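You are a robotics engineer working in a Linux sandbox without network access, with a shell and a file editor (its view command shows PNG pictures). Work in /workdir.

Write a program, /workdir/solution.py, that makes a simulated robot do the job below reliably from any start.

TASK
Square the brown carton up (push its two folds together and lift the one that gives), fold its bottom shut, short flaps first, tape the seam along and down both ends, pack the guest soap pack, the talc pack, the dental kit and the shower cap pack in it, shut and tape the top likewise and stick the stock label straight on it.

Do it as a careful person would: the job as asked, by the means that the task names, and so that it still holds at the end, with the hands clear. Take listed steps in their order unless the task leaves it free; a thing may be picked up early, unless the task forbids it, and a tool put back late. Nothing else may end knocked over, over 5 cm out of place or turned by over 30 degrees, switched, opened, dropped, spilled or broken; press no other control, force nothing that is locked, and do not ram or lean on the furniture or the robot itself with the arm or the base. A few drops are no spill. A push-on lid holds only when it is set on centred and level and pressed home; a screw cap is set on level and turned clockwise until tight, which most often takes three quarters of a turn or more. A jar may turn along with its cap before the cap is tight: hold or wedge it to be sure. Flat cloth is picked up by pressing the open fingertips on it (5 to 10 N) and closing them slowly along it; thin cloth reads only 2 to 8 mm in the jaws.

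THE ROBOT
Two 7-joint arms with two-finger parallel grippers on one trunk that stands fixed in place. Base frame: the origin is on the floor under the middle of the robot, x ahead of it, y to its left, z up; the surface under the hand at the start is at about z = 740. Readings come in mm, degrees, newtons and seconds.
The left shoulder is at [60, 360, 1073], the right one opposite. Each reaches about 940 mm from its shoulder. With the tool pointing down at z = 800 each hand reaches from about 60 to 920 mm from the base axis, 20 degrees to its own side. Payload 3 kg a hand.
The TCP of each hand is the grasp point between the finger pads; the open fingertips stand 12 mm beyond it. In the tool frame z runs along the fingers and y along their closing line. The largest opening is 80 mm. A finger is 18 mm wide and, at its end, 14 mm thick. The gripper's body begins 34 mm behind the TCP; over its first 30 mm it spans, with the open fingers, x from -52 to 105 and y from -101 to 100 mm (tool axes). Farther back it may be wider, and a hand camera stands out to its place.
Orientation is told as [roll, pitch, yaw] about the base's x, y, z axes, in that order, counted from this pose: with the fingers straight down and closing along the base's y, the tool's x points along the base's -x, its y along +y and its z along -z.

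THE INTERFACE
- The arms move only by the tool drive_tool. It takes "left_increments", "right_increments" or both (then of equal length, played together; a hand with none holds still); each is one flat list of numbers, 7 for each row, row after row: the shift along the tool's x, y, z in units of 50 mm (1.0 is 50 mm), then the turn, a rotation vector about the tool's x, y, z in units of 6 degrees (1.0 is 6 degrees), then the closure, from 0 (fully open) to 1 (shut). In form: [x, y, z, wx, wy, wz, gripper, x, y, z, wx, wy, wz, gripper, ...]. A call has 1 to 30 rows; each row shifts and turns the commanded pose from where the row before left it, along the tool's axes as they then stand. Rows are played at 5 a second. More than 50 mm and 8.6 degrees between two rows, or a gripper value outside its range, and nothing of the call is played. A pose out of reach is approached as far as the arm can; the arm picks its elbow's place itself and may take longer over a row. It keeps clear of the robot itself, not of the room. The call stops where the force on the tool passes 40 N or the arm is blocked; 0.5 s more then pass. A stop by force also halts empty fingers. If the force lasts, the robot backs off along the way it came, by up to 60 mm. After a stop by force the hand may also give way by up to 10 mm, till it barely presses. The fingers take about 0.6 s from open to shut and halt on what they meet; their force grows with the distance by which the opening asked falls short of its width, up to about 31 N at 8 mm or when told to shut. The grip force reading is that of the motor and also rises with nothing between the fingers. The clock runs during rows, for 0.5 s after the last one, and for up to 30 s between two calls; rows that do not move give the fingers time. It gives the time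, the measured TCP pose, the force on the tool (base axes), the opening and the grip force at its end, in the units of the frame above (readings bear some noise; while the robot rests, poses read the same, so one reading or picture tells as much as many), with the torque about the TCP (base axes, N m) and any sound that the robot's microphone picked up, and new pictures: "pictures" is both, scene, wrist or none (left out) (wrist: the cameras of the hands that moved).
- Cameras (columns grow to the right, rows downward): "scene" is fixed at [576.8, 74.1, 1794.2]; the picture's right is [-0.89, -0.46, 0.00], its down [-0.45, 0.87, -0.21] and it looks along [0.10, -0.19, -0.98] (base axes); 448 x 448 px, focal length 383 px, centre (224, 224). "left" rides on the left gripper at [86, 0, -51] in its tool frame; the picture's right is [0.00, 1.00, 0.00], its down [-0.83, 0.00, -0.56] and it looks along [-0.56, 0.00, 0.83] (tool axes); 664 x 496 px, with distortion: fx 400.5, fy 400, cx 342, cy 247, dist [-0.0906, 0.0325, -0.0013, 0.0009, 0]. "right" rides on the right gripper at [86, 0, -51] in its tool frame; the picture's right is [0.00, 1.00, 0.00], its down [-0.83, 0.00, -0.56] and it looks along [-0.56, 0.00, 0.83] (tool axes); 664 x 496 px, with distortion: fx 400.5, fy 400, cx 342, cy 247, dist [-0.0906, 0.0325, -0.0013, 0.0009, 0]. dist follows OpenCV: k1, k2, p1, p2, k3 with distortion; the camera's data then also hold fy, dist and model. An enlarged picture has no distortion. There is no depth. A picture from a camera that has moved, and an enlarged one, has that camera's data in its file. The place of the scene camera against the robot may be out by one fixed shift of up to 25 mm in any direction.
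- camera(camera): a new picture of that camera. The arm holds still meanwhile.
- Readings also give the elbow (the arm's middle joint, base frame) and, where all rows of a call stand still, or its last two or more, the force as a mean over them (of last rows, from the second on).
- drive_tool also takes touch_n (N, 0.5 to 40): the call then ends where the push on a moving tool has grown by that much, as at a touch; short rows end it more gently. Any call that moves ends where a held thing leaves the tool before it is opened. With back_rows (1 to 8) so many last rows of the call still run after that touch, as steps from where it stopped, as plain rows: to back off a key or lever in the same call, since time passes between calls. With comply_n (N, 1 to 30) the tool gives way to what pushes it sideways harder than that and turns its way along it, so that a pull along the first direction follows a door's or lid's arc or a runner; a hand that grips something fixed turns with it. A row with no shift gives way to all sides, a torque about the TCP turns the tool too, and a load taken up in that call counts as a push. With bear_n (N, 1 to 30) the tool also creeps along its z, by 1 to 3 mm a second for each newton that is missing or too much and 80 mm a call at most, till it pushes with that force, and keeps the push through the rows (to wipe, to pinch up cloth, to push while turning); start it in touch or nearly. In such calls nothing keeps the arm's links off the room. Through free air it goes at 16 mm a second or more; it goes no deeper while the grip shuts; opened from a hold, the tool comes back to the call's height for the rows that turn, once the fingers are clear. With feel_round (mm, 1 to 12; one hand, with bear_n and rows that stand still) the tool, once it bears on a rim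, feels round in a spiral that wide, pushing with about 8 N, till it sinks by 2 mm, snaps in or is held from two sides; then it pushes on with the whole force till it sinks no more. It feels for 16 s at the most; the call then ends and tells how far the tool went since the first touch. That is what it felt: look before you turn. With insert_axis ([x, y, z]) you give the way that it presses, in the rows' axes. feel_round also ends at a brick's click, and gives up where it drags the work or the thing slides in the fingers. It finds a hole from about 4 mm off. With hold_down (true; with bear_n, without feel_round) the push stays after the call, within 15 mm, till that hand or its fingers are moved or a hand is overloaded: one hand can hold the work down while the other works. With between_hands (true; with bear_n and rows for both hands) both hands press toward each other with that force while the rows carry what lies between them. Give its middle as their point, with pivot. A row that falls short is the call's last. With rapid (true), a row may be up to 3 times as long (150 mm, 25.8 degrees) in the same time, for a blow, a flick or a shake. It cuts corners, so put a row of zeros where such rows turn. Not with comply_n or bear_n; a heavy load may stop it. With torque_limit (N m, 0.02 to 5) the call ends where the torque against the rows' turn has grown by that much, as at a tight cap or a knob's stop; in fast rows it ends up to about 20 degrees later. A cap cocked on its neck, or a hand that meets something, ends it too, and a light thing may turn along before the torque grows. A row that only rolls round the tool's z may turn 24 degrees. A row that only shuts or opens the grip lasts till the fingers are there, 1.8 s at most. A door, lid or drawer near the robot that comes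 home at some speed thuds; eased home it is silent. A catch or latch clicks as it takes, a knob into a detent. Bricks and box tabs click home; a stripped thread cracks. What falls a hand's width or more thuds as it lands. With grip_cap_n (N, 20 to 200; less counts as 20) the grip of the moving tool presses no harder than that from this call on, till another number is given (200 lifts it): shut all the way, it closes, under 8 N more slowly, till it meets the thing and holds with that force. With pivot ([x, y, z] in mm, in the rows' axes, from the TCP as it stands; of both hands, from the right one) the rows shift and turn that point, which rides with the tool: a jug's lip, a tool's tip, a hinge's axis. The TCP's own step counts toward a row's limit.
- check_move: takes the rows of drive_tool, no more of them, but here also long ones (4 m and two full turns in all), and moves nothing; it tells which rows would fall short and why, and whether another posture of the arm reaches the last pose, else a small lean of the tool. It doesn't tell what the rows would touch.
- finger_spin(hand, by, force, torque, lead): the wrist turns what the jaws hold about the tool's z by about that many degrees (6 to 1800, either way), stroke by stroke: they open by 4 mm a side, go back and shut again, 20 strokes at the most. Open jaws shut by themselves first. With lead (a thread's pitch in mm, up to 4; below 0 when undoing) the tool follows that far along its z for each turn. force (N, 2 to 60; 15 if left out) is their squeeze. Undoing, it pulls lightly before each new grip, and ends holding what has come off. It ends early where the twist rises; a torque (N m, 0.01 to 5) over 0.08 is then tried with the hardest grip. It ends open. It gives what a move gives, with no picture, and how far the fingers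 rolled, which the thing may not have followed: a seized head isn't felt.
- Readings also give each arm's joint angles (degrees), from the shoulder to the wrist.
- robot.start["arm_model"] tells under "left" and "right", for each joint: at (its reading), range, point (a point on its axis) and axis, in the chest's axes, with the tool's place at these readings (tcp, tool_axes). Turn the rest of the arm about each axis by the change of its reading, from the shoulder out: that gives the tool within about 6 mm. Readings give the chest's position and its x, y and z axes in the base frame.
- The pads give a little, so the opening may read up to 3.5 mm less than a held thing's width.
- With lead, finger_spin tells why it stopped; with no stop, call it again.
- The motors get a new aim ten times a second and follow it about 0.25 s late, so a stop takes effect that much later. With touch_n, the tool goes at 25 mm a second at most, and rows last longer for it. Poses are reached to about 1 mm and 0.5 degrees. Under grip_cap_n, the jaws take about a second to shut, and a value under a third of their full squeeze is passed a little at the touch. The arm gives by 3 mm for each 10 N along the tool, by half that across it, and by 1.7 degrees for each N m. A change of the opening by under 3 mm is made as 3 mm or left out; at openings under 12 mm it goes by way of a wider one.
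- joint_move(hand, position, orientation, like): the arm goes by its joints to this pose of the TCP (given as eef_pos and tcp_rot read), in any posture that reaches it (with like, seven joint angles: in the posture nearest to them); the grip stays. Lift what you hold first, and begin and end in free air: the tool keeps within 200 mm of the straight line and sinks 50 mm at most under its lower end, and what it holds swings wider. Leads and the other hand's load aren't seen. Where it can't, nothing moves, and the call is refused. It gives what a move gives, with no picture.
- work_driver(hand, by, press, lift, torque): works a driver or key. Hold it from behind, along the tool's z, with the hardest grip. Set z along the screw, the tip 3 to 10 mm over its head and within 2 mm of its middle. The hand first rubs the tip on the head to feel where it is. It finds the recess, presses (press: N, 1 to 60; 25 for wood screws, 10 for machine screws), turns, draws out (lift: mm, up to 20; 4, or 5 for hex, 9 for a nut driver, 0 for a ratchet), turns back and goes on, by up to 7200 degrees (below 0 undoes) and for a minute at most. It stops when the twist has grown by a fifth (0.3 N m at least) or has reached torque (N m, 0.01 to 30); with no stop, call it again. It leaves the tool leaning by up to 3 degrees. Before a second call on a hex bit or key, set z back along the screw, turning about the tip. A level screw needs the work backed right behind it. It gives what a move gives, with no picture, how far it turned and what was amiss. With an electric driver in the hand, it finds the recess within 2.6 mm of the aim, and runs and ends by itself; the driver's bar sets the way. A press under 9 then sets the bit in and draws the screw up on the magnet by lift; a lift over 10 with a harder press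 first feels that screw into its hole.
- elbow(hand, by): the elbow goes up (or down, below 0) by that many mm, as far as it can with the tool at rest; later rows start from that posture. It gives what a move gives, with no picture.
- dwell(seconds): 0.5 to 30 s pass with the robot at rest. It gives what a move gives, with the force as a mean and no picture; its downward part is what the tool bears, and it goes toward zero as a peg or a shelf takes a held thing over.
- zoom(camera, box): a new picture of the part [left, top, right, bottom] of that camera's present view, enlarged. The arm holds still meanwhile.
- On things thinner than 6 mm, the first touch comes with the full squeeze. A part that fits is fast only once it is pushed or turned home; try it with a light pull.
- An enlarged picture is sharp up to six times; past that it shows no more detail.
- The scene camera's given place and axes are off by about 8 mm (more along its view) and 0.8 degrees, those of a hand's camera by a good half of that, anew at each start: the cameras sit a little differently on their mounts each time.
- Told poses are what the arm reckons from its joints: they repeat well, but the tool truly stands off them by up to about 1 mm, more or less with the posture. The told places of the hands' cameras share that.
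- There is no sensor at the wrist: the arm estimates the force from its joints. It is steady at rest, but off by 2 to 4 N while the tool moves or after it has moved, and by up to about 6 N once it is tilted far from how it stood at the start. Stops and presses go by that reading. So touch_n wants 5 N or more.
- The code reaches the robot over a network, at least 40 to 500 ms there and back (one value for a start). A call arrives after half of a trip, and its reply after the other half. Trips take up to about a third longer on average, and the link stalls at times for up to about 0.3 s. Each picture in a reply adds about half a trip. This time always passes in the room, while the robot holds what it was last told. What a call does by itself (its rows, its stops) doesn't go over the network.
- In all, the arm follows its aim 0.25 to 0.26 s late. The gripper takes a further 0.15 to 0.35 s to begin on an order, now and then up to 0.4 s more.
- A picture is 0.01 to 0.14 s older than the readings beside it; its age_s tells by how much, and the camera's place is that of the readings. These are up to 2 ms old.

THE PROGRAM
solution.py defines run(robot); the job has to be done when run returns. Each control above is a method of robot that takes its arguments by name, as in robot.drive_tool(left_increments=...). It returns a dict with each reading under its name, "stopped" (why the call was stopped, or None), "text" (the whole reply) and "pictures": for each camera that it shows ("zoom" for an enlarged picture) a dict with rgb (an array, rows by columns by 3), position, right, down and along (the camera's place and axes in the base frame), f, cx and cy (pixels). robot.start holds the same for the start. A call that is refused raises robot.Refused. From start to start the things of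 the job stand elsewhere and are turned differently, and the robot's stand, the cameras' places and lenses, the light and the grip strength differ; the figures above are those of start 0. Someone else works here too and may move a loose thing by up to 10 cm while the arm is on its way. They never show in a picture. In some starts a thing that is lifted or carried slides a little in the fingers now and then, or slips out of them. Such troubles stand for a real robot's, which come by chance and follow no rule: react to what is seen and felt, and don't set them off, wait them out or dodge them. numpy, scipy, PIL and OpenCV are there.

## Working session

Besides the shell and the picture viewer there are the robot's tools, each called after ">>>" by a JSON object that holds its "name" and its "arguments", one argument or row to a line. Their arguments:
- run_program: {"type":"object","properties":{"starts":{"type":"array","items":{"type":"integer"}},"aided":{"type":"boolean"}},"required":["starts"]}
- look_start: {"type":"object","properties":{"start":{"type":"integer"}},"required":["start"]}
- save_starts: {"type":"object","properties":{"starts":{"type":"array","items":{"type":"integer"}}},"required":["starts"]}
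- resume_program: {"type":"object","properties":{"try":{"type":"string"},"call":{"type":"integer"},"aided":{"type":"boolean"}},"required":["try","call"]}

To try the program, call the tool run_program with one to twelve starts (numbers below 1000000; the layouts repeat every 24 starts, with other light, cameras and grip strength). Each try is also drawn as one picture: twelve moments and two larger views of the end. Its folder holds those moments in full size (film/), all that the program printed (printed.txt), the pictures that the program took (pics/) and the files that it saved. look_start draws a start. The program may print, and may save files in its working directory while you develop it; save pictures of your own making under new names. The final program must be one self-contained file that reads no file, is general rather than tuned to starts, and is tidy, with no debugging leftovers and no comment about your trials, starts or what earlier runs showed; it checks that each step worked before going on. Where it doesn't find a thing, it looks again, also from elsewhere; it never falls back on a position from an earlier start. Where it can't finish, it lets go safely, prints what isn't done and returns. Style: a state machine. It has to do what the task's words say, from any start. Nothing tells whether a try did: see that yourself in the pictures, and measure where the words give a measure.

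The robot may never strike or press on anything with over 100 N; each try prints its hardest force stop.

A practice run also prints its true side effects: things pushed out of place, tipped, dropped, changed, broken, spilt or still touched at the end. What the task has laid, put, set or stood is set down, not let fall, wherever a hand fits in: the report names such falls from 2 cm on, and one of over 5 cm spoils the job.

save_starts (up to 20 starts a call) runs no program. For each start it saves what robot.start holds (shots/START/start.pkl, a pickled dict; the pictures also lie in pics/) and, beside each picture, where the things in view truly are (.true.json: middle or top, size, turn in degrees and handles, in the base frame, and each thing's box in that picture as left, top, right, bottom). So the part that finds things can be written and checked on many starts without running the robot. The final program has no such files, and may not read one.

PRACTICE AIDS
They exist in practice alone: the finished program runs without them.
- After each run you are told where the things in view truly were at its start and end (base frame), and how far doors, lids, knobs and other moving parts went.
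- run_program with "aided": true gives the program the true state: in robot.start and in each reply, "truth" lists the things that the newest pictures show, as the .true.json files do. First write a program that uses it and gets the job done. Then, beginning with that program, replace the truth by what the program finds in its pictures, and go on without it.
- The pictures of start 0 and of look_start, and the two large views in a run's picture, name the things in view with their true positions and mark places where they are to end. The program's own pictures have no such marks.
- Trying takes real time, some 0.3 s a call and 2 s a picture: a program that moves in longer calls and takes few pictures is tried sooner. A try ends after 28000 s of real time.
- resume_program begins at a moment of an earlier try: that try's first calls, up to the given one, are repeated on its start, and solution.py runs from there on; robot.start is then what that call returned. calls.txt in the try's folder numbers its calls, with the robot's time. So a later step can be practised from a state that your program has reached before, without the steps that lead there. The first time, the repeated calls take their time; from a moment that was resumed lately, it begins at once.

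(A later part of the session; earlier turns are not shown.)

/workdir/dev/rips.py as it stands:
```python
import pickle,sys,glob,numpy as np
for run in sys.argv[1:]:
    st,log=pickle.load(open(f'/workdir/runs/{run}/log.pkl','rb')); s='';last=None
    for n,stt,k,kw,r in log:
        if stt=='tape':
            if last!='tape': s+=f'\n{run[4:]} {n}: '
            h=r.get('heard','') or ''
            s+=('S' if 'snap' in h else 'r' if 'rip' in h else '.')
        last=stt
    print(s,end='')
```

```bash
cd /workdir; ls runs | tail -15; wc -l src/*.py; cd dev; python3 rips.py 095_start26 095_start13 095_start4 095_start40 095_start32 095_start41 095_start47 095_start34 095_start42 095_start45 095_start43 095_start46
```

```text
093_start39
093_start40
094_start40
095_start13
095_start26
095_start32
095_start34
095_start4
095_start40
095_start41
095_start42
095_start43
095_start45
095_start46
095_start47
  113 src/a_geometry.py
  153 src/b_view.py
  199 src/c_find.py
  155 src/d_arms.py
  286 src/e_plan.py
  961 src/f_job.py
 1867 total

start26 121: ..........r....r.....rr.......r....r..r.r..S.........
start26 330: ..............r.S..S.....rr........r...r.r..S..S.........
start26 421: ...........r....r.....rr........r...r.r..S..S.........
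start26 508: .............r...SS....r.r........r...r..r.S..S.........
start26 597: ..............S....S.....rr........r...rr...S..S.........
start26 689: ...........r....r.....rr........r...r.r..S..S.........
start26 776: .........r....r.....rr.......r...r..r.S..S.........
start13 136: ........r....r.....r.r......r.....r..r...S.........
start13 343: .........r....r.....rr.......r...r...rS..S.........
start13 428: ..........r....r.....rr......r...r.r...S.........
start4 124: ........r..r.....r.r.......r...r..r...S.........
start4 346: .......r..r.....r.r.......r...r..r...S.........
start40 123: ........r..r.....rr.......r....r..r...S.........
start40 329: ........r..r.....r.r.......r....r.r...S.........
start32 144: .......r....r....r.r......r......r.r...S.........
start32 468: .........r....r.....rr.......r...r.r...S.........
start41 124: .......r.r....r.r.......r....r..r...S.........
start41 327: ........r..r.....r.r.......r...r.r...S.........
start47 125: .......r..r.....rr......r.....r.r....S.........
start47 326: ........r..r.....rr......r...r..r....S.........
start34 123: ......r..r.....rr........r.....r.r....S..........
start34 353: ........r..r.....rr.......r...r.r...S..........
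start42 133: ......r.r....r.r.......r....r.r....S..........
start42 333: ......r..r....r.r.......r.....r.r.S..S......
start45 159: ......r..r.....rr.......r.....r..r...S.........
start45 379: ......r..r.S....r...
start45 455: .........r..r.....rr.......r...r.r...S.........
start43 125: .
start43 176: ..........r.rr....r..r.......r....S
start46 145: ......r..r.....rr.......r.....r.r....S.........
```

```bash
cd /workdir; sed -n 1,330p src/f_job.py
```

```text
# ---------------------------------------------------------------- the job

def lookout(x, y, z, pitch, yaw):
    return pose([x, y, z], turn(EZ, yaw) @ turn(EY, pitch) @ DOWN)


LOOKOUTS = [{"left": lookout(480, 120, 1130, 8, 0), "right": lookout(480, -480, 1130, 8, 0)},
            {"left": lookout(560, 260, 1100, 0, -90), "right": lookout(560, -620, 1100, 0, 90)},
            {"left": lookout(760, 160, 1080, -8, -90), "right": lookout(760, -440, 1080, -8, 90)},
            {"left": lookout(480, 300, 1130, 8, 0), "right": lookout(620, -600, 1100, 0, 0)},
            {"left": lookout(620, 0, 1100, 0, 0), "right": lookout(400, -560, 1080, 8, 0)}]
SURE = {"pack": 0.55, "tape gun": 0.55, "label feeder": 0.55, "carton": 0.35, "label": 0.55, "handle": 0.4}
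# For each pack: its place across the open carton, the hand's roll there, and the height on which it comes to lie.
PACKING = {"talc pack": (48, 28, 20), "guest soap pack": (-12, -5, 11),
           "shower cap pack": (-4, 0, 40), "dental kit": (-2, 0, 67)}
QUARTER_TURN = pose([0, 0, 0], turn(EZ, -90))
LABEL_HAND = axes([cos(42), 0, -sin(42)], EY)
LABEL_HEIGHT = 75
LABEL_LINE = 36
STEPS = ["square the carton", "shut and tape the bottom", *(f"pack the {name}" for name in PACKS),
         "shut and tape the top", "stick the label on"]
# Where to go on after a state has failed and the hands have let go. Any other state begins again.
AFTER_TROUBLE = {state: check for check, states in {
    "size_up": ("square", "set_walls"), "check_standing": ("stand_up",), "check_short_flaps": ("fold_short",),
    "check_place": ("turn_carton", "shove", "fold_long"), "check_flip": ("flip",), "check_splay": ("splay",),
    "check_gun": ("take_gun", "tape", "fetch_gun", "rake_gun", "turn_gun_over"), "check_pack": ("pack",),
    "check_label": ("take_label", "lay_label", "smooth_label")}.items() for state in states}
MOST_VISITS = collections.defaultdict(lambda: 6, clear_space=20, pack=12, check_pack=12, check_place=12, check_gun=14,
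                                      recover=10)


def flap_point(hand, half, hinge, angle, radius, offset):
    """A point beside the flap on this hand's side: angle is inward from upright, offset is off the outer face."""
    return np.array([0, SIDE[hand] * (half - radius * sin(angle) + offset * cos(angle)),
                     hinge + radius * cos(angle) + offset * sin(angle)])


def backstop(lean, bite, height):
    """The left hand with its fingertips at the flat carton's left fold."""
    return tip_pose([0, 109 - bite, 1.5 + 18 * sin(lean) + height], inward("left", lean, EY), [-9, 0, 12.5])


class Job:
    """The state machine. A state does or checks one step, and returns the name of the next state."""

    def __init__(self, robot):
        self.robot, self.arms = robot, Arms(robot)
        self.table = self.carton = self.gun_place = self.grip = self.failed = None
        self.shape, self.wall_angle, self.squeeze = "flat", 0, 29
        self.bottom_up = self.across = True
        self.lifted = self.tape_ran = self.smoothed = False
        self.held = {}
        self.moves = 0
        self.to_do = list(STEPS)

    def run(self, state="survey"):
        visits = collections.Counter()
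        while state != "done":
            visits[state, len(self.to_do)] += 1
            if visits[state, len(self.to_do)] > MOST_VISITS[state]:
                state = "give_up"
            try:
                state = getattr(self, state)()
            except (Trouble, self.robot.Refused) as trouble:
                print(f"Trouble in {state}: {trouble}")
                self.failed = self.failed if state == "recover" else state
                state = "recover"

    def tick(self, step):
        self.to_do = [other for other in self.to_do if other != step]

    # ------------------------------------------------------------ when a step fails

    def let_go(self, hand):
        """Sets down what the hand holds, opens it and draws it back into free air."""
        arms = self.arms
        arms.aim = {each: arms.at(each) if each == hand else arms.aim[each] for each in HANDS}
        if self.lifted:
            self.lifted = False
            arms.go({each: raised(arms.aim[each], -110) for each in HANDS}, step=5, touch_n=8)
        if hand in self.held and arms.opening(hand) > 12:
            arms.travel({hand: raised(arms.aim[hand], max(110, TABLE + 240 - arms.aim[hand][2, 3]))}, step=15)
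            self.cross_over(hand, raised(self.held[hand][0], 40))
            self.set_down(hand, *self.held[hand])
        self.held.pop(hand, None)
        arms.jaws(min(80, arms.opening(hand) + 12), hand)
        arms.travel({hand: arms.aim[hand] @ pose(-20 * EZ)}, step=8)
        self.rise(hand)

    def recover(self):
        self.let_go("right")
        self.let_go("left")
        return AFTER_TROUBLE.get(self.failed, self.failed)

    def give_up(self):
        for hand in reversed(HANDS):
            with contextlib.suppress(Trouble, self.robot.Refused):
                self.let_go(hand)
        print("Not done:", "; ".join(self.to_do))
        return "done"

    # ------------------------------------------------------------ moves that several steps share

    @property
    def rim(self):
        return 179 if self.bottom_up else 105

    def side_hinges(self, across):
        """How far from the middle, and how high, the upper flaps on the left and right are hinged."""
        return (112, self.rim - 6) if across else (77, self.rim - 2)

    def carton_box(self):
        if self.shape == "flat":
            return self.carton, (-127, 127), (-260, 110), (-50, 11)
        if self.across:
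            return open_carton_box(self.carton)
        return self.carton, (-114, 114), (-79, 79), (-50, self.rim + 45)

    def both(self, function, *arguments):
        """Goals for both hands in the carton's frame: function(hand, *values) for each set of values."""
        return {hand: [self.carton @ function(hand, *values) for values in arguments] for hand in HANDS}

    def between_hands(self):
        """How hard the hands press on what lies between them."""
        return (self.arms.force("left") - self.arms.force("right")) @ self.carton[:3, 1] / 2

    def rise(self, *hands):
        aim = self.arms.aim
        self.arms.travel({hand: raised(aim[hand], lack(aim[hand][2, 3], TABLE + 290)) for hand in hands})

    def make_way(self):
        """Takes the right arm aside, so that the left one can reach over the carton."""
        self.arms.travel({"right": self.carton @ pose([0, -330, 316], inward("right", 0, -EY))})
        self.arms.settle("right", 70)

    def cross_over(self, hand, goal, **options):
        """Takes a hand to a goal by way of a height at which it clears all that stands on the table."""
        height = TABLE + (135 if self.shape == "flat" else 235 if hand == "left" else 280)
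        start = self.arms.aim[hand]
        vias = [raised(T, lack(T[2, 3], height)) for T in (start, goal)]
        upright = distance(start[None, :3, 3], goal) < 30 and gap(start, goal)[1] < 15
        self.arms.travel({hand: goal if upright else vias + [goal]}, **options)

    def pick(self, hand, grasp, opening, width, name, shut_to=0):
        """Comes down on a thing of this width and shuts the fingers on it."""
        arms = self.arms
        arms.go({hand: raised(grasp, 40)}, step=25, jaws=opening, rest=1)
        if arms.go({hand: grasp}, step=8, touch_n=12):
            raise Trouble(f"the fingers met something beside the {name}")
        arms.jaws(shut_to, hand)
        if abs(arms.opening(hand) + 1.5 - width) > 6:
            raise Trouble(f"the {name} is not in the fingers")
        self.held[hand] = grasp, width

    def set_down(self, hand, goal, width):
        arms = self.arms
        arms.go({hand: raised(goal, 22)}, step=20)
        arms.go({hand: raised(goal, -4)}, step=4, touch_n=7)
        arms.jaws(max(50, width + 9) if hand == "right" else width + 9, hand)
        del self.held[hand]
        arms.travel({hand: raised(goal, 60)}, step=20)

    # ------------------------------------------------------------ looking

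    def search(self, kind, finder, views, *hands):
        """Finds a thing in these views, or else in views that these hands take from other places."""
        for poses in LOOKOUTS + [None]:
            *found, score = finder(views)
            if score > SURE[kind]:
                return found
            if poses is None:
                raise Trouble(f"the {kind} is not to be found")
            self.rise(*hands)
            self.arms.travel({hand: poses[hand] for hand in hands}, jaws=80)
            views = self.arms.look(*hands)

    def survey(self):
        """Sets the cameras right, finds the table's edges and all things on it, and chooses the places for the work."""
        arms = self.arms
        pictures = {hand: [] for hand in HANDS}
        for poses in LOOKOUTS[:2]:
            arms.travel(poses, jaws=80)
            for hand in HANDS:
                pictures[hand].append(arms.picture(hand))

        def views_of(*hands):
            return [arms.view(hand, picture) for hand in hands for picture in pictures[hand]]

        def find(kind, finder, *details):
            return self.search(kind, lambda others: finder(others, table.front, *details), views, *HANDS)

        for hand in HANDS:
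            arms.mount[hand], arms.table_tone[hand] = find_mount(pictures[hand]), 0.0
            arms.table_tone[hand] = find_table_tone(views_of(hand))
        views = views_of(*HANDS)
        front = 280 + find_table_edge(views, np.array([280, -650, TABLE]), EX, 950)
        left_end = 600 - find_table_edge(views, np.array([front + 20, 600, TABLE]), -EY, 300)
        table = self.table = Table(front, left_end)
        self.carton, = find("carton", find_flat_carton)
        table.gun = self.gun_place = find("tape gun", find_gun)[0]
        table.feeder, = find("label feeder", find_feeder)
        table.packs = {name: tuple(find("pack", find_pack, name)) for name in PACKS}
        models = [(FLAT_CARTON, self.carton), (GUN, table.gun)]
        models += [(pack_model(name, size), frame) for name, (frame, size) in table.packs.items()]
        for hand in HANDS:
            arms.mount[hand] = arms.mount[hand] @ find_squint(sightings(views_of(hand), models))
        table.choose_places(self.carton)
        return "clear_space"

    def watch_carton(self):
        """Brings the hands to where their cameras see the carton from its two sides, and takes their pictures."""
        def hand_at(hand):
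            middle = -75 if self.shape == "flat" else 0
            return pose([0, middle + SIDE[hand] * 206, 316], inward(hand, 11, SIDE[hand] * EY))

        self.arms.travel(self.both(hand_at, ()), jaws=80)
        self.arms.settle("left", 50)
        return self.arms.look(*HANDS)

    def fit_carton(self, views):
        """The carton's frame, the angle of its walls and the score, in the shapes that it can have now."""
        if self.shape in ("open", "shut"):
            models = {90: [(["card"], block(*((157, 227) if self.across else (227, 157)), self.rim))]}
        else:
            models = {angle: tube_model(angle) for angle in ([0] if self.shape == "flat" else WALL_ANGLES)}
        fits = []
        for (angle, model), (reach, swing, doubt) in itertools.product(models.items(), ((18, 8, 0), (120, 24, 0.05))):
            frame, score = fit(views, model, [self.carton], reach, swing, self.shape == "open")
            fits.append((frame, angle, score - doubt))
        return max(fits, key=lambda found: found[-1])

    def find_carton(self):
        """Measures where the carton is, and returns the left and the right camera's view of it."""
        for _ in range(3):
            views = self.watch_carton()
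            frame, self.wall_angle = self.search("carton", self.fit_carton, views, *HANDS)
            moved, self.carton = gap(frame, self.carton)[0], frame
            if moved < 30:
                break
        return views

    def flap_edges(self, views, low, high):
        """How plainly the flaps on the left and right both show their free edges at an angle in this range."""
        half, hinge = self.side_hinges(self.across)
        edge = Edges([[(-60, 0, 0), (60, 0, 0)]])
        strengths = []
        for hand, view in zip(HANDS, views):
            middles = np.array([flap_point(hand, half, hinge, angle, 74, 0) for angle in range(low, high + 1, 2)])
            step, _ = view.steps(apply(self.carton, middles[:, None] + edge.points), self.carton[:3, 0], 3)
            strengths.append(np.median(np.linalg.norm(step, axis=-1), axis=1).max())
        return min(strengths)

    def shows(self, views, colour, xs, ys, height):
        """The share of a level patch in the carton's frame that shows this colour."""
        points = grid(np.linspace(*xs, 30), np.linspace(*ys, 30), [height])
        return colour_share(views, apply(self.carton, points), colour)

    # ------------------------------------------------------------ packs

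    def approach_pack(self, name, plan):
        """Brings the left hand over a pack and looks at it from there, till it lies where plan() took it to be."""
        arms, table = self.arms, self.table

        def find(views):
            for view in views:
                view.hide(apply(table.feeder, grid((-60, 0), (-42, 42), [LABEL_HEIGHT])))
            return find_pack(views, table.front, name, frame)

        for _ in range(4):
            frame, size = table.packs[name]
            steps = plan()
            if steps is None:
                return None
            self.cross_over("left", raised(frame @ steps[0], 110), jaws=80)
            seen, lying = self.search("pack", find, arms.look("left"), "left")
            half_turns = round(wrap(yaw_of(seen) - yaw_of(frame)) / 180)
            seen = seen @ pose([0, 0, 0], turn(EZ, 180 * half_turns))
            table.packs[name] = seen, lying
            above = gap(arms.aim["left"], raised(frame @ steps[0], 110))[0] < 60
            if above and lying == size and max(gap(seen, frame)) < 10:
                return steps
        raise Trouble(f"the {name} does not lie still")

    def take_pack(self, name, grasp, opening):
        frame, size = self.table.packs[name]
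        self.pick("left", frame @ grasp, opening, size[1], name)

    def park(self, name):
        """Carries a pack to a free place, if it can be grasped. Tells whether it could."""
        table = self.table
        steps = self.approach_pack(name, lambda: table.parking(name, self.carton_box()))
        if steps:
            grasp, opening, place = steps
            size = table.packs[name][1]
            self.take_pack(name, grasp, opening)
            self.cross_over("left", raised(place @ grasp, 40))
            self.set_down("left", place @ grasp, size[1])
            table.packs[name] = place, size
        return bool(steps)

    def slide(self, name):
        """Draws a pack into the open with the fingertips on its top, if there is a way. Tells whether there is."""
        arms, table = self.arms, self.table
        steps = self.approach_pack(name, lambda: table.sliding(name, self.carton_box()))
        if steps:
            frame, size = table.packs[name]
            press, shift = frame @ steps[0], steps[1]
            arms.go({"left": raised(press, 15)}, step=25, jaws=4)
            depth = arms.press("left", lambda depth: raised(press, -depth), -EZ, 7, 3, -4, 8)
            arms.go({"left": shifted(raised(press, -depth), shift)}, step=8, rest=1)
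            arms.travel({"left": shifted(raised(press, 60), shift)}, step=20)
            table.packs[name] = shifted(frame, shift), size
        return bool(steps)

    def move_a_pack(self, names):
        """Moves one of these packs toward a better place. Tells whether any could be moved."""
        self.moves += 1
        return self.moves < 18 and (any(map(self.park, names)) or any(map(self.slide, names)))

    def clear_space(self):
        """Moves the packs that lie in the way of the work, or where they will be hard to take."""
        table = self.table
        names = [name for name in PACKS if not table.well_placed(name)]
        names.sort(key=lambda name: table.packs[name][0][0, 3])
        return "clear_space" if names and self.move_a_pack(names) else "drag"

    def pack(self):
        arms, table = self.arms, self.table
```

```bash
cd /workdir; sed -n 330,660p src/f_job.py
```

```text
        arms, table = self.arms, self.table
        name = next(iter(table.packs))
        self.make_way()

        def plan():
            grasps = table.grasps(name, table.packs[name][0], self.carton_box(), [PACKING_PITCH])
            return grasps[0][1:] if grasps else None

        steps = self.approach_pack(name, plan)
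        if steps is None:
            if not self.move_a_pack([name]):
                raise Trouble(f"the {name} cannot be grasped")
            return "pack"
        self.take_pack(name, *steps)
        across, roll, floor = PACKING[name]
        _, width, height = table.packs[name][1]
        goal = self.carton @ pose([8, across, floor + height - 2], turn(EX, roll) @ pitched(PACKING_PITCH))
        self.cross_over("left", shifted(goal, (0, -across / 2, TABLE + 215 - goal[2, 3])))
        arms.go({"left": raised(goal, 50)}, step=25)
        self.set_down("left", goal, width)
        arms.travel({"left": shifted(goal, (0, -across / 2, TABLE + 235 - goal[2, 3]))})
        return "check_pack"

    def check_pack(self):
        packs = self.table.packs
        name = next(iter(packs))
        views = self.find_carton()
        if self.shows(views, PACKS[name][0], (-68, 68), (-100, 100), PACKING[name][2] + 20) > 0.025:
            del packs[name]
            self.tick(f"pack the {name}")
        return "pack" if packs else "fold_short"

    # ------------------------------------------------------------ squaring the carton

    def drag(self):
        """Slides the flat carton to where both hands have room at its folds; small circles let it turn easily."""
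        arms, goal = self.arms, self.table.squaring_place
        self.find_carton()
        length, angle = gap(self.carton, goal)
        if length < 12 and angle < 4:
            return "square"

        def hand(frame, height, x=0, y=0):
            return frame @ pose([x, y - 60, height], inward("right", 0, -EY))

        arms.travel({"left": shifted(arms.aim["left"], 120 * EY), "right": hand(self.carton, 120)})
        arms.go({"right": hand(self.carton, 40)})
        depth = arms.press("right", lambda depth: hand(self.carton, -depth), -EZ, 14, 3.3, -28, -12)
        count = 4 + math.ceil(max(length / 8, angle / 0.8))
        radii = [3 * min(3, k, count - k) for k in range(count + 1)]
        arms.go({"right": [hand(blend(self.carton, goal, k / count), -depth, radius * cos(60 * k), radius * sin(60 * k))
                           for k, radius in enumerate(radii)]}, rest=2)
        self.carton = goal
        arms.travel({"right": hand(goal, 120)})
        return "drag"

    def square(self):
        """Pushes the folds together and lifts the right one, so that the walls part and stay a little apart."""
        arms = self.arms
        first_bite = 9

        def hand_at(hand, angle, slack=0, height=0):
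            bite = np.interp(angle, (8, 25, 65), (first_bite, 3, 1)) - slack
            if hand == "left":
                return backstop(np.interp(angle, (15, 45), (0, 27)), bite, height)
            place = [0, bite - 110 - 150 * cos(angle) - 4 * sin(angle), 1.5 + 150 * sin(angle) + height]
            return tip_pose(place, inward(hand, np.interp(angle, (25, 60), (-8, 0)), -EY), [-9, 0, 12.5])

        def lift(*angles):
            arms.go(self.both(hand_at, *((angle,) for angle in angles)), step=12, rest=2)

        arms.travel(self.both(hand_at, (0, 20, 120)), jaws=44)
        arms.go(self.both(hand_at, (0, 20, 28)), step=25, rest=1)
        arms.go(self.both(hand_at, (0, 20)), step=6, rest=2)
        if max(arms.force(hand)[2] for hand in HANDS) > 12:
            raise Trouble("the fingers met something beside the folds")
        arms.go(self.both(hand_at, (0,)), step=4, rest=3)
        while self.between_hands() < self.squeeze - 2:
            if first_bite >= 20:
                raise Trouble("the folds are not between the hands")
            first_bite += min(4, (self.squeeze - self.between_hands()) / 2.6)
            arms.go(self.both(hand_at, (0,)), step=3, rest=3)
        lift(*range(1, 9), *range(10, 26, 3), 29, 33)
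        if self.between_hands() > 12:
            lift(*range(30, -1, -3))
            self.squeeze = 34
            raise Trouble("the folds do not give")
        lift(*range(37, 70, 4))
        arms.go({"right": [self.carton @ hand_at("right", angle, 2) for angle in range(62, 12, -6)]}, step=15, rest=2)
        arms.travel({"right": [self.carton @ hand_at("right", 14, 25, height) for height in (0, 90)]})
        self.wall_angle = 12
        return "set_walls"

    def set_walls(self):
        """Takes the right fold between the fingers and bends the walls past upright, so that they stay upright."""
        arms, first = self.arms, max(12, self.wall_angle - 8)

        def hook(angle, slack=0, height=0):
            reach = 111.5 + 150 * cos(angle) + np.interp(angle, (12, 25, 85, 135), (-5, -2, 2, 14)) + slack
            place = [0, -reach, 150 * sin(angle) - 4 + height]
            return self.carton @ tip_pose(place, inward("right", 9, -EX), [0, -40, 11])

        def bend(angles, height):
            arms.go({"right": [hook(angle, 0, height(angle)) for angle in angles]}, step=12, rest=2)

        arms.travel({"right": hook(first, 25, 90)}, jaws=80)
        idle = arms.force("right")
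        arms.go({"right": [hook(first, 25), hook(first)]}, step=10, rest=2)
        bend([angle for angle in (14, 17, *range(20, 86, 5)) if angle > first], lambda angle: lack(55, angle) / 10)
        depth = arms.press("right", lambda depth: hook(85, 0, -depth), -EZ, 13, 3, -3, 10, idle)
        arms.travel({"left": [self.carton @ backstop(27, -20, 0), self.carton @ backstop(27, -130, 250)]}, step=30)
        bend((*range(89, 125, 4), 125, 128, 131, 134), lambda angle: np.interp(angle, (107, 127), (0, 2)) - depth)
        self.robot.dwell(seconds=9)
        bend(range(130, 85, -5), lambda angle: 7 - depth)
        arms.travel({"right": hook(90, 30, 100)}, step=15)
        return "size_up"

    def size_up(self):
        """Looks how far the walls of the lying carton are raised, and goes on from there."""
        self.shape = "tube"
        self.find_carton()
        if self.wall_angle == 90:
            return "stand_up"
        if self.wall_angle == 0:
            self.shape = "flat"
            return "drag"
        self.arms.travel({"left": self.carton @ backstop(27, -40, 200)}, jaws=44)
        self.arms.go({"left": [self.carton @ backstop(27, bite, 0) for bite in (-30, 1)]}, step=10)
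        return "set_walls"

    def carry_carton(self, hand_at, squeeze, way, stand, spin):
        """Squeezes the carton between both hands, carries it along a way and stands it down."""
        arms = self.arms
        arms.go(self.both(hand_at, (*squeeze, -15)), step=25, rest=2)
        idle = self.between_hands()
        arms.go(self.both(hand_at, (*squeeze, 4)), step=4, rest=2)
        if self.between_hands() - idle < 4:
            raise Trouble("the carton is not between the hands")
        self.lifted = True
        arms.go(self.both(hand_at, *((*station, 4) for station in way)), step=15, spin=spin)
        arms.go(self.both(hand_at, (*stand, 4)), step=4, rest=2)
        self.lifted = False
        arms.go(self.both(hand_at, (*stand, -25)), step=8)

    def stand_up(self):
        """Takes the squared carton between both hands and stands it up with its bottom on top."""
        def hand_at(hand, angle, height, overlap):
            grip = pose([-10, SIDE[hand] * (125.5 - overlap), 33.5], turn(EY, -18) @ inward(hand, 90, EZ))
            return pose(height * EZ, turn(EY, angle)) @ grip

        self.arms.settle("right", 0)
        self.arms.travel(self.both(hand_at, (0, 200, -45)), jaws=48)
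        self.carry_carton(hand_at, (0, 78.5), [(0, 165), (90, 170), (90, 135)], (90, 126.5), spin=6)
        self.arms.travel(self.both(hand_at, (60, 300, -70)))
        return "check_standing"

    def check_standing(self):
        self.shape, lying_at = "open", self.carton
        with contextlib.suppress(Trouble):
            if self.flap_edges(self.find_carton(), -16, 20) > 0.05:
                self.table.flat_way = []
                self.tick("square the carton")
                return "fold_short"
        self.carton = lying_at
        return "size_up"

    # ------------------------------------------------------------ flaps

    def fold_short(self):
        """Bends both short flaps in, so far past level that they do not spring up again."""
        arms, first = self.arms, 0 if self.bottom_up else -40

        def hand_at(hand, angle, offset=12, away=0):
            radius = np.interp(angle, (-40, 0, 60, 90, 135), (68, 58, 48, 42, 36))
            rotation = inward(hand, np.interp(angle, (135, 165), (25, 12)), -EX)
            place = flap_point(hand, 110, self.rim - 6, angle, radius, offset)
            return tip_pose(place + away * np.array([0, 0.3 * SIDE[hand], 1]), rotation, [0, -47 * SIDE[hand], 8])

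        arms.travel(self.both(hand_at, (first, 30, 80)), jaws=80)
        arms.go(self.both(hand_at, (first, 30)), step=25)
        arms.go(self.both(hand_at, *((angle,) for angle in np.linspace(first, 151, 19))), step=10, rest=3)
        self.robot.dwell(seconds=30)
        arms.go(self.both(hand_at, *((angle,) for angle in np.linspace(151, 40, 9))), step=15)
        arms.travel(self.both(hand_at, (40, 12, 100)))
        return "check_short_flaps"

    def check_short_flaps(self):
        views = self.find_carton()
        covered = min(self.shows([view], "card", (-50, 50), (57 * SIDE[hand], 100 * SIDE[hand]), self.rim - 3)
                      for hand, view in zip(HANDS, views))
        return "turn_carton" if covered > 0.6 and self.flap_edges(views, 79, 104) > 0.2 else "fold_short"

    def carton_goal(self):
        """Where the carton is to stand next, and whether with its length across; it does so only to be packed."""
        across = not self.bottom_up and bool(self.table.packs)
        return self.table.packing_place if across else self.table.work_place, across

    def turn_carton(self):
        """Pinches the near flap and gives the carton a quarter turn on the table, onto the work place."""
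        arms = self.arms
        goal, across = self.carton_goal()
        start, turned = self.carton, goal @ QUARTER_TURN
        splay = 0 if across or self.bottom_up else 30
        half, hinge = self.side_hinges(across)
        flap = np.array([-sin(splay), 0, cos(splay)])
        pinch, over = pose(np.array([-half, 0, hinge]) + 62 * flap, axes(-flap, EY)), pose([0, 0, -60])
        self.make_way()
        arms.travel({"left": raised(start @ pinch @ over, 20)}, jaws=56)
        arms.go({"left": [start @ pinch @ over, start @ pinch]}, step=20)
        arms.jaws(0, "left")
        if not 0.8 < arms.opening("left") < 8:
            raise Trouble("the flap is not in the fingers")
        try:
            arms.go({"left": [blend(start, turned, k / 12) @ pinch for k in range(1, 13)]}, step=15, rest=2)
        finally:
            reached = arms.aim["left"] @ inverse(pinch)
            reached = on_table(*reached[:2, 3], yaw_of(reached))
            self.across = across == (gap(reached, turned)[1] < 45)
            self.carton = reached @ inverse(QUARTER_TURN) if self.across == across else reached
        arms.jaws(56, "left")
        arms.travel({"left": turned @ pinch @ over})
        return "check_place"

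    def check_place(self):
        self.find_carton()
        goal, across = self.carton_goal()
        length, angle = gap(self.carton, goal)
        if self.across != across:
            return "turn_carton"
        if length > 25 or angle > 8:
            return "shove"
        return "splay" if across else "fold_long"

    def shove(self):
        """Takes a carton that stands out of place between both hands and slides it back."""
        goal, across = self.carton_goal()
        way = inverse(self.carton) @ goal

        def hand_at(hand, share, height, overlap):
            place = [0, SIDE[hand] * ((113.5 if across else 78.5) - overlap), self.rim + height]
            return blend(np.eye(4), way, share) @ tip_pose(place, inward(hand, 55, EZ), [9, 0, 12])

        self.arms.travel(self.both(hand_at, (0, 120, -70), (0, -30, -50)), jaws=80)
        self.carry_carton(hand_at, (0, -40), [(1, -40)], (1, -40), spin=3)
        self.arms.travel(self.both(hand_at, (1, 120, -70)))
        self.carton = goal
        return "check_place"

    def fold_long(self):
        """Folds both long flaps down, then holds them shut with the left hand."""
        arms, first = self.arms, 0 if self.bottom_up else -40

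        def hand_at(hand, angle, offset=14, away=0):
            place = flap_point(hand, 75, self.rim - 2, angle, np.interp(angle, (-40, 0, 80), (68, 62, 45)), offset)
            return tip_pose(place + away * np.array([0, SIDE[hand], 1]), inward(hand, 40, SIDE[hand] * EY), [0, 0, 4])

        def hold(height):
            return self.carton @ tip_pose([-85, 0, self.rim + height], axes([sin(20), 0, -cos(20)], -EX), [0, 0, 9])

        arms.travel(self.both(hand_at, (first, 45, 60)), jaws=64)
        arms.go(self.both(hand_at, (first, 45)), step=25)
        arms.go(self.both(hand_at, (first,), (first / 2,), (0,), (15,)), step=10, rest=1)
        arms.go(self.both(hand_at, *((angle,) for angle in range(17, 46, 2))), rest=1)
        arms.go(self.both(hand_at, *((angle,) for angle in range(52, 89, 6))), step=12, rest=3)
        arms.go(self.both(hand_at, *((angle,) for angle in (70, 50, 30, 10))), step=15)
        arms.travel(self.both(hand_at, (10, 60, 70)))
        self.make_way()
        arms.travel({"left": hold(100)}, jaws=80)
        for height, jaws in ((47, 76), (41, 66), (34, 57), (27, 49), (19, 43), (10, 38), (0, 38)):
            arms.go({"left": hold(height)}, step=8, jaws=jaws, rest=1)
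        if arms.at("left")[2, 3] > hold(10)[2, 3]:
            raise Trouble("the long flaps do not shut")
        return "take_gun"

    def flip(self):
        """Takes the carton between both hands and turns it over onto its taped bottom."""
        def hand_at(hand, roll, height, overlap):
            if hand == "left":
                return tip_pose([0, 78.5 - overlap, height], turn(EZ, -10) @ inward(hand, 67, EZ), [9, -13, 12])
            tilt = np.interp(roll, (0, 180), (10, -25))
            return tip_pose([0, overlap - 78.5 - 9 * abs(sin(tilt)), height],
                            turn(EY, roll) @ inward(hand, 90 - tilt, -EZ), [0, 0, 12])

        self.arms.settle("right", 0)
        self.arms.travel(self.both(hand_at, (90, 270, -70), (0, 220, -60)), jaws=60)
        way = [(roll, 190) for roll in range(0, 181, 30)] + [(180, 70)]
        self.carry_carton(hand_at, (0, 119), way, (180, 61.5), spin=5)
        self.arms.travel(self.both(hand_at, (180, 250, -70)))
        return "check_flip"

    def check_flip(self):
        self.shape, self.bottom_up = "open", False
        self.bottom_up = self.shows(self.find_carton(), "orange", (-100, 100), (-14, 14), 179) > 0.6
        return "flip" if self.bottom_up else "splay"

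    def splay(self):
        """Bends the top flaps on the left and right outward, to make way for the hand that packs."""
        arms = self.arms

        def hand_at(hand, angle, radius, offset):
            place = flap_point(hand, *self.side_hinges(self.across), -angle, radius, -offset)
            return tip_pose(place, inward(hand, 18, SIDE[hand] * EY), [0, 0, 5])

        arms.travel(self.both(hand_at, (0, 150, 0)), jaws=56)
        arms.go(self.both(hand_at, (0, 100, 22), (0, 62, 22)), step=20)
        arms.go(self.both(hand_at, *((angle, 60, 11) for angle in np.linspace(8, 75, 10))), step=12, rest=2)
        arms.travel(self.both(hand_at, *((angle, 62, 16) for angle in (60, 45, 30, 15)), (15, 150, 16)), step=20)
        return "check_splay"

    def check_splay(self):
        views = self.find_carton()
        if self.flap_edges(views, -60, -20) < 0.045:
            return "splay"
        return "pack" if self.across else "turn_carton"

    # ------------------------------------------------------------ tape

    def look_at_gun(self):
        """Brings the right hand over the gun and looks at it from there, till it lies where it was taken to be."""
        arms, table = self.arms, self.table
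        for _ in range(4):
            hover = lookout(table.gun[0, 3] - 50, table.gun[1, 3], TABLE + 250, 0, 0)
            self.cross_over("right", hover, jaws=80)
            hover = arms.aim["right"]
            seen, table.gun_upturned = self.search(
                "tape gun", lambda views: find_gun(views, table.front, table.gun), arms.look("right"), "right")
            moved, table.gun = gap(seen, table.gun)[0], seen
            if moved < 60 and arms.aim["right"] is hover:
                return

    def grasp_gun(self, grasp, shut_to=0):
```

```bash
cd /workdir; sed -n 660,961p src/f_job.py
```

```text
    def grasp_gun(self, grasp, shut_to=0):
        self.arms.travel({"right": raised(grasp, 200)})
        self.pick("right", grasp, 56, 23.5, "gun's handle", shut_to)

    def take_gun(self):
        """Takes the gun by its handle, with a finger against the roll: so it does not twist in the grip."""
        arms, table, rested, self.tape_ran = self.arms, self.table, self.table.gun, False
        self.look_at_gun()
        steps = table.fetching(table.gun, self.carton_box())
        if table.gun_upturned or steps is None or gap(steps[0], gun_grasp())[1] > 90:
            raise Trouble("the tape gun cannot be taken as it lies")
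        if max(gap(table.gun, rested)) > 15:
            self.gun_place = table.gun
        self.grasp_gun(table.gun @ steps[0])
        self.grip = shifted(steps[0], 9.5 * EX)
        arms.jaws(27, "right")
        arms.go({"right": table.gun @ shifted(self.grip, 5 * EX)}, step=3, rest=1)
        arms.jaws(0, "right")
        return "tape"

    def station(self, gun):
        """A frame of the lying gun as the arguments of gun_pose."""
        local = inverse(self.carton) @ gun
        x, y, z = apply(local, ROLLER)
        return x, z, -yaw_of(local), y, 0

    def swing(self, *stations):
        """Carries the gun through these stations, low over the table and clear of the board and the carton."""
        shape, way = np.vstack([GUN_SHAPE, apply(self.grip, HAND_SHAPE)]), []
        for station in np.vstack([np.linspace(a, b, 16) for a, b in zip(stations, stations[1:])]):
            T = self.carton @ gun_pose(*station)
            T = raised(T, lack(apply(T, shape)[:, 2].min(), TABLE + 18))
            T = shifted(T, -lack(room(apply(T, shape), *self.table.board), 4) * EX)
            while room(apply(T, shape), *self.carton_box()) < 10:
                T = shifted(T, -5 * self.carton[:3, 1])
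            way.append(T @ self.grip)
        self.arms.travel({"right": way})

    def measure_grip(self):
        """Looks how the gun truly sits in the fingers: its own weight and each push may shift it there."""
        view, gun = *self.arms.look("right"), self.arms.at("right") @ inverse(self.grip)
        slip, score = find_slip(view, gun)
        if score < SURE["handle"]:
            raise Trouble("the gun has slipped in the fingers")
        self.grip = inverse(slip @ pose(find_slide(view, gun @ slip) * EX)) @ self.grip
        self.held["right"] = self.table.gun @ self.grip, 23.5

    def weak_grip(self):
        return self.arms.now["right_grip_force"] < 28

    def roller(self, x, height, pitch):
        return self.carton @ gun_pose(x, self.rim + height, pitch) @ self.grip

    def roll(self, *stations, step):
        self.arms.go({"right": [self.roller(*station) for station in stations]}, step=step, spin=3, rest=2)

    def tape_wall(self, end, pitch, first, last):
        """Rolls the tape onto the far (1) or near (-1) end wall, from one height to another.

        The tape is heard as it sticks. In a weak grip the gun twists under the push, so the hand has to go farther.
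        """
        arms = self.arms

        def push(depth, height):
            """Aims the roller so deep into the wall, and tells how often the tape was heard meanwhile."""
            earlier = arms.heard.count("rip")
            self.roll((end * (124 - depth), height, pitch + end * max(depth, 0) / 3), step=3)
            return arms.heard.count("rip") - earlier

        self.measure_grip()
        push(-10, first)
        idle, give = arms.force("left"), 4 if self.weak_grip() else 0
        touch = next((depth for depth in range(-2, 23, 2) if push(depth, first)), None)
        if touch is None:
            raise Trouble("the tape does not stick to the carton")
        for depth in range(touch + 2, touch + 5 + give, 2):
            push(depth, first)
            if end * (idle - arms.force("left")) @ self.carton[:3, 0] > 2:
                break
        for depth in range(depth + give, depth + give + 11, 2):
            if push(depth, last):
                push(depth + give / 2, last)
                return
        raise Trouble("the tape does not run along the wall")

    def cut_tape(self):
        """Tips the gun about its roller till the blade meets the near wall, draws it back and tells its pitch."""
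        arms = self.arms
        x, _, z = apply(inverse(self.carton) @ arms.aim["right"] @ inverse(self.grip), ROLLER)
        arms.heard = ""
        for pitch in range(40, 61, 4):
            x += 0.7 if self.weak_grip() else 0
            self.roll((x, z - self.rim, pitch), step=4)
            if "snap" in arms.heard:
                break
        self.roll((-148, -LEG, pitch), step=8)
        return pitch

    def tape(self):
        """Rolls the tape up the far end, along the seam and down the near end, and cuts it there."""
        arms, roller, roll = self.arms, self.roller, self.roll

        def side_hold(height):
            return self.carton @ tip_pose([21, 55, self.rim + height], inward("left", 45, EY), [0, 0, 4])

        self.swing(self.station(self.table.gun), (150, 0, 90, -390, 30), (145, self.rim - LEG, 90, -125, 90))
        arms.travel({"right": roller(140, -LEG, 90)}, step=30)
        self.tape_wall(1, 90, -LEG, -18)
        arms.heard = ""
        roll((134, -18, 90), (134, 8, 90), (122, 20, 85), (104, 20, 80), step=6)
        self.measure_grip()
        top = -arms.press("right", lambda depth: roller(104, -depth, 80), -EZ, 11, 2.2, -18, 4)
        roll((31, top, 80), step=8)
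        start = arms.aim["left"]
        arms.go({"left": [shifted(start, (-10, 0, 40)), shifted(start, (-10, 150, 80)),
                          shifted(side_hold(39), (0, 40, 20)), side_hold(24)]}, jaws=80)
        arms.press("left", lambda depth: side_hold(-depth), -EZ, 12, 4, -15, 2)
        roll((-19, top, 75), (-60, top, 65), (-102, top + 1, 55), step=8)
        pitches, sag = ((24, 28, 33, 38), 7) if self.weak_grip() else ((33, 38), 0)
        pitch = min(pitches, key=lambda pitch: cramping(self.carton, self.rim, pitch))
        roll((-106, 19, 48), (-124, 17, 38), (-135, 2, max(33, pitch)), (-135, sag - 21, pitch), step=6)
        self.tape_wall(-1, pitch, sag - 21, sag - LEG)
        self.tape_ran = "snap" not in arms.heard
        pitch = self.cut_tape()
        arms.travel({"left": [raised(arms.aim["left"], 40), shifted(arms.aim["left"], (0, 170, 110))]})
        beside = -148, self.rim - LEG, pitch, -140, 90
        arms.travel({"right": self.carton @ gun_pose(*beside) @ self.grip}, step=30)
        self.measure_grip()
        self.swing(beside, self.station(self.table.gun))
        self.set_down("right", self.table.gun @ self.grip, 23.5)
        return "check_gun"

    def check_gun(self):
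        """Looks whether the gun lies in its place, and if not, how to get it there."""
        table = self.table
        try:
            self.look_at_gun()
        except Trouble:
            return "rake_gun"
        length, angle = gap(table.gun, self.gun_place)
        if length < 25 and angle < 15 and not table.gun_upturned:
            return "check_tape"
        if table.gun_room([table.gun], self.carton_box()) < 5:
            return "rake_gun"
        return "turn_gun_over" if table.gun_upturned else "fetch_gun"

    def fetch_gun(self):
        """Carries a gun that has fallen back to its place; just over the table, if nothing is in the way."""
        table = self.table
        steps = table.fetching(self.gun_place, self.carton_box())
        if steps is None:
            return "rake_gun"
        grip, goal = steps
        start, end = table.gun @ grip, goal @ grip
        way = glide(start, end, "right")
        free = table.gun_room([way(share) @ inverse(grip) for share in np.linspace(0, 1, 20)], self.carton_box()) > 5
        self.grasp_gun(start)
        self.arms.travel({"right": [raised(T, 18 if free else self.rim + 70) for T in (start, end)]}, step=25)
        self.set_down("right", end, 23.5)
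        table.gun = goal
        return "check_gun"

    def turn_gun_over(self):
        """Turns the gun end over end by its handle, which pivots in a light grip while the nose rests on the table."""
        arms, table = self.arms, self.table
        steps = table.turning_over(self.gun_place, self.carton_box())
        if steps is None:
            return "rake_gun"
        up, over, down = steps
        self.grasp_gun(up[0], 19.5)
        arms.go({"right": up}, step=20)
        arms.jaws(0, "right")
        table.gun = self.gun_place
        arms.go({"right": over[:2]}, step=20, spin=6, exact=False)
        arms.go({"right": over[2]}, step=8)
        arms.jaws(19.5, "right")
        arms.go({"right": down}, step=20)
        arms.jaws(56, "right")
        del self.held["right"]
        arms.travel({"right": raised(down[-1], 100)})
        return "check_gun"

    def rake_gun(self):
        """Draws a gun that lies hemmed in, or leans on something, into the open with the fingertips on its roll."""
        arms, table = self.arms, self.table
        self.rise(*HANDS)
        views = self.find_carton()
        for poses in LOOKOUTS[:3]:
            arms.travel(poses)
            views += arms.look(*HANDS)
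        spots = grid(np.arange(table.front, table.front + 520, 8), np.arange(-900, 200, 8), [0])
        roll = find_roll(views, spots + np.outer(np.arange(15, 250, 8) + TABLE, EZ)[:, None])
        steps = None if roll is None else table.raking(roll + 20 * EZ, self.carton_box())
        if steps is None:
            raise Trouble("the gun's roll is out of sight or out of reach")
        self.cross_over("right", raised(steps[0], 60), jaws=0)
        if not arms.go({"right": raised(steps[0], TABLE - 10 - roll[2])}, step=5, touch_n=8):
            raise Trouble("the fingers have missed the gun's roll")
        side = self.carton[1, 3]
        spots = [(roll[0], min(roll[1], side - 260)), (table.front + 130, max(-700, min(roll[1] - 120, side - 400)))]
        way = [shifted(arms.aim["right"], (x - roll[0], y - roll[1], 0)) for x, y in spots]
        arms.go({"right": way}, step=10, exact=False, bear_n=9)
        arms.aim["right"] = arms.at("right")
        self.rise("right")
        table.gun = on_table(*spots[1], -90)
        return "check_gun"

    def check_tape(self):
        self.shape = "shut" if self.tape_ran and not self.bottom_up else "open"
        views = self.find_carton()
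        if not self.tape_ran or self.shows(views, "orange", (-105, 105), (-8, 8), self.rim) < 0.75:
            return "check_place"
        self.tick("shut and tape the bottom" if self.bottom_up else "shut and tape the top")
        return "flip" if self.bottom_up else "take_label"

    # ------------------------------------------------------------ label

    def take_label(self):
        """Peels the label off the feeder by its free end."""
        arms, table = self.arms, self.table
        self.make_way()

        def at_feeder(*stations):
            return {"left": [table.feeder @ pose([x, 0, LABEL_HEIGHT + z], LABEL_HAND) for x, z in stations]}

        for _ in range(4):
            arms.travel(at_feeder((-120, 150), (-120, 70)), jaws=80)
            hover = arms.aim["left"]
            seen, = self.search("label feeder", lambda views: find_feeder(views, table.front, table.feeder),
                                arms.look("left"), "left")
            moved, table.feeder = max(gap(seen, table.feeder)), seen
            if moved < 15 and arms.aim["left"] is hover:
                break
        arms.go(at_feeder((-80, 4)), step=20, jaws=36)
        if arms.go(at_feeder((-54, 4)), step=8, rest=1, touch_n=10):
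            raise Trouble("the fingers met something in front of the label")
        arms.go(at_feeder((-48, 14)), step=3, jaws=16, rest=1)
        arms.go(at_feeder((-41, 19)), step=3, rest=1)
        arms.jaws(0, "left")
        arms.travel(at_feeder((-36, 30), (-28, 45), (-15, 65), (0, 85), (0, 110), (-20, 150)), step=6)
        arms.travel(at_feeder((-100, 150)), step=15)
        bed = apply(table.feeder, grid(range(0, 50, 3), range(-10, 35, 3), [LABEL_HEIGHT]))
        if colour_share(arms.look("left"), bed, "white", "light") > 0.7:
            raise Trouble("the label is still on the feeder")
        return "lay_label"

    def lay_label(self):
        """Bends the label onto the carton beside the seam; the right hand holds it there while the left lets go."""
        arms = self.arms

        def at_carton(*stations):
            return {"left": [self.carton @ pose([x, LABEL_LINE, self.rim + 1.5 + z], LABEL_HAND) for x, z in stations]}

        def thumb(height, away=0):
            rotation = turn(EZ, 20) @ inward("right", 50, EZ)
            return self.carton @ tip_pose([34, LABEL_LINE - 15 - away, self.rim + height], rotation, [-9, 0, 12.5])

        arms.travel(at_carton((-5, 130)), step=25)
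        arms.go(at_carton((-5, 82), (-12, 70), (-22, 55), (-31, 38), (-37, 27)), step=4, rest=2)
        arms.travel({"right": [thumb(120, 120), thumb(25, 40), thumb(15)]}, jaws=6)
        arms.press("right", lambda depth: thumb(-depth), -EZ, 9, 4, -6, 8)
        arms.go(at_carton((-35, 27)), jaws=9, rest=3)
        arms.go(at_carton((-50, 27)), step=3, rest=2)
        arms.go(at_carton((-85, 30)), step=5)
        arms.travel(at_carton((-85, 120)))
        arms.travel({"right": [thumb(25), thumb(150, 150)]})
        return "smooth_label"

    def smooth_label(self):
        """Presses the label down with the fingertips, from end to end."""
        arms = self.arms

        def tips(x, height):
            rotation = axes([sin(12), 0, -cos(12)], -EX)
            return self.carton @ tip_pose([x, LABEL_LINE, self.rim + height], rotation, [9, 0, 12.5])

        self.make_way()
        arms.travel({"left": tips(40, 60)}, jaws=26)
        depth = arms.press("left", lambda depth: tips(40, -depth), -EZ, 8, 3, -8, 8)
        arms.go({"left": [tips(x, height) for x in (20, 0, -20, -42) for height in (6, -depth, -depth, 6)]}, step=3.5)
        arms.travel({"left": tips(-42, 100)})
        self.smoothed = True
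        return "check_label"

    def check_label(self):
        views = self.find_carton()
        label = [(["white"], grid((-57, 57), (-38, 38), [self.rim]))]
        frame, score = fit(views, label, [self.carton @ pose(LABEL_LINE * EY)], 30, 20)
        if score < SURE["label"]:
            self.smoothed = False
            return "take_label"
        if not self.smoothed:
            return "smooth_label"
        if gap(frame, self.carton)[1] > 8:
            print("The label is stuck on askew.")
            return "give_up"
        self.tick("stick the label on")
        return "done"


def run(robot):
    Job(robot).run()
```

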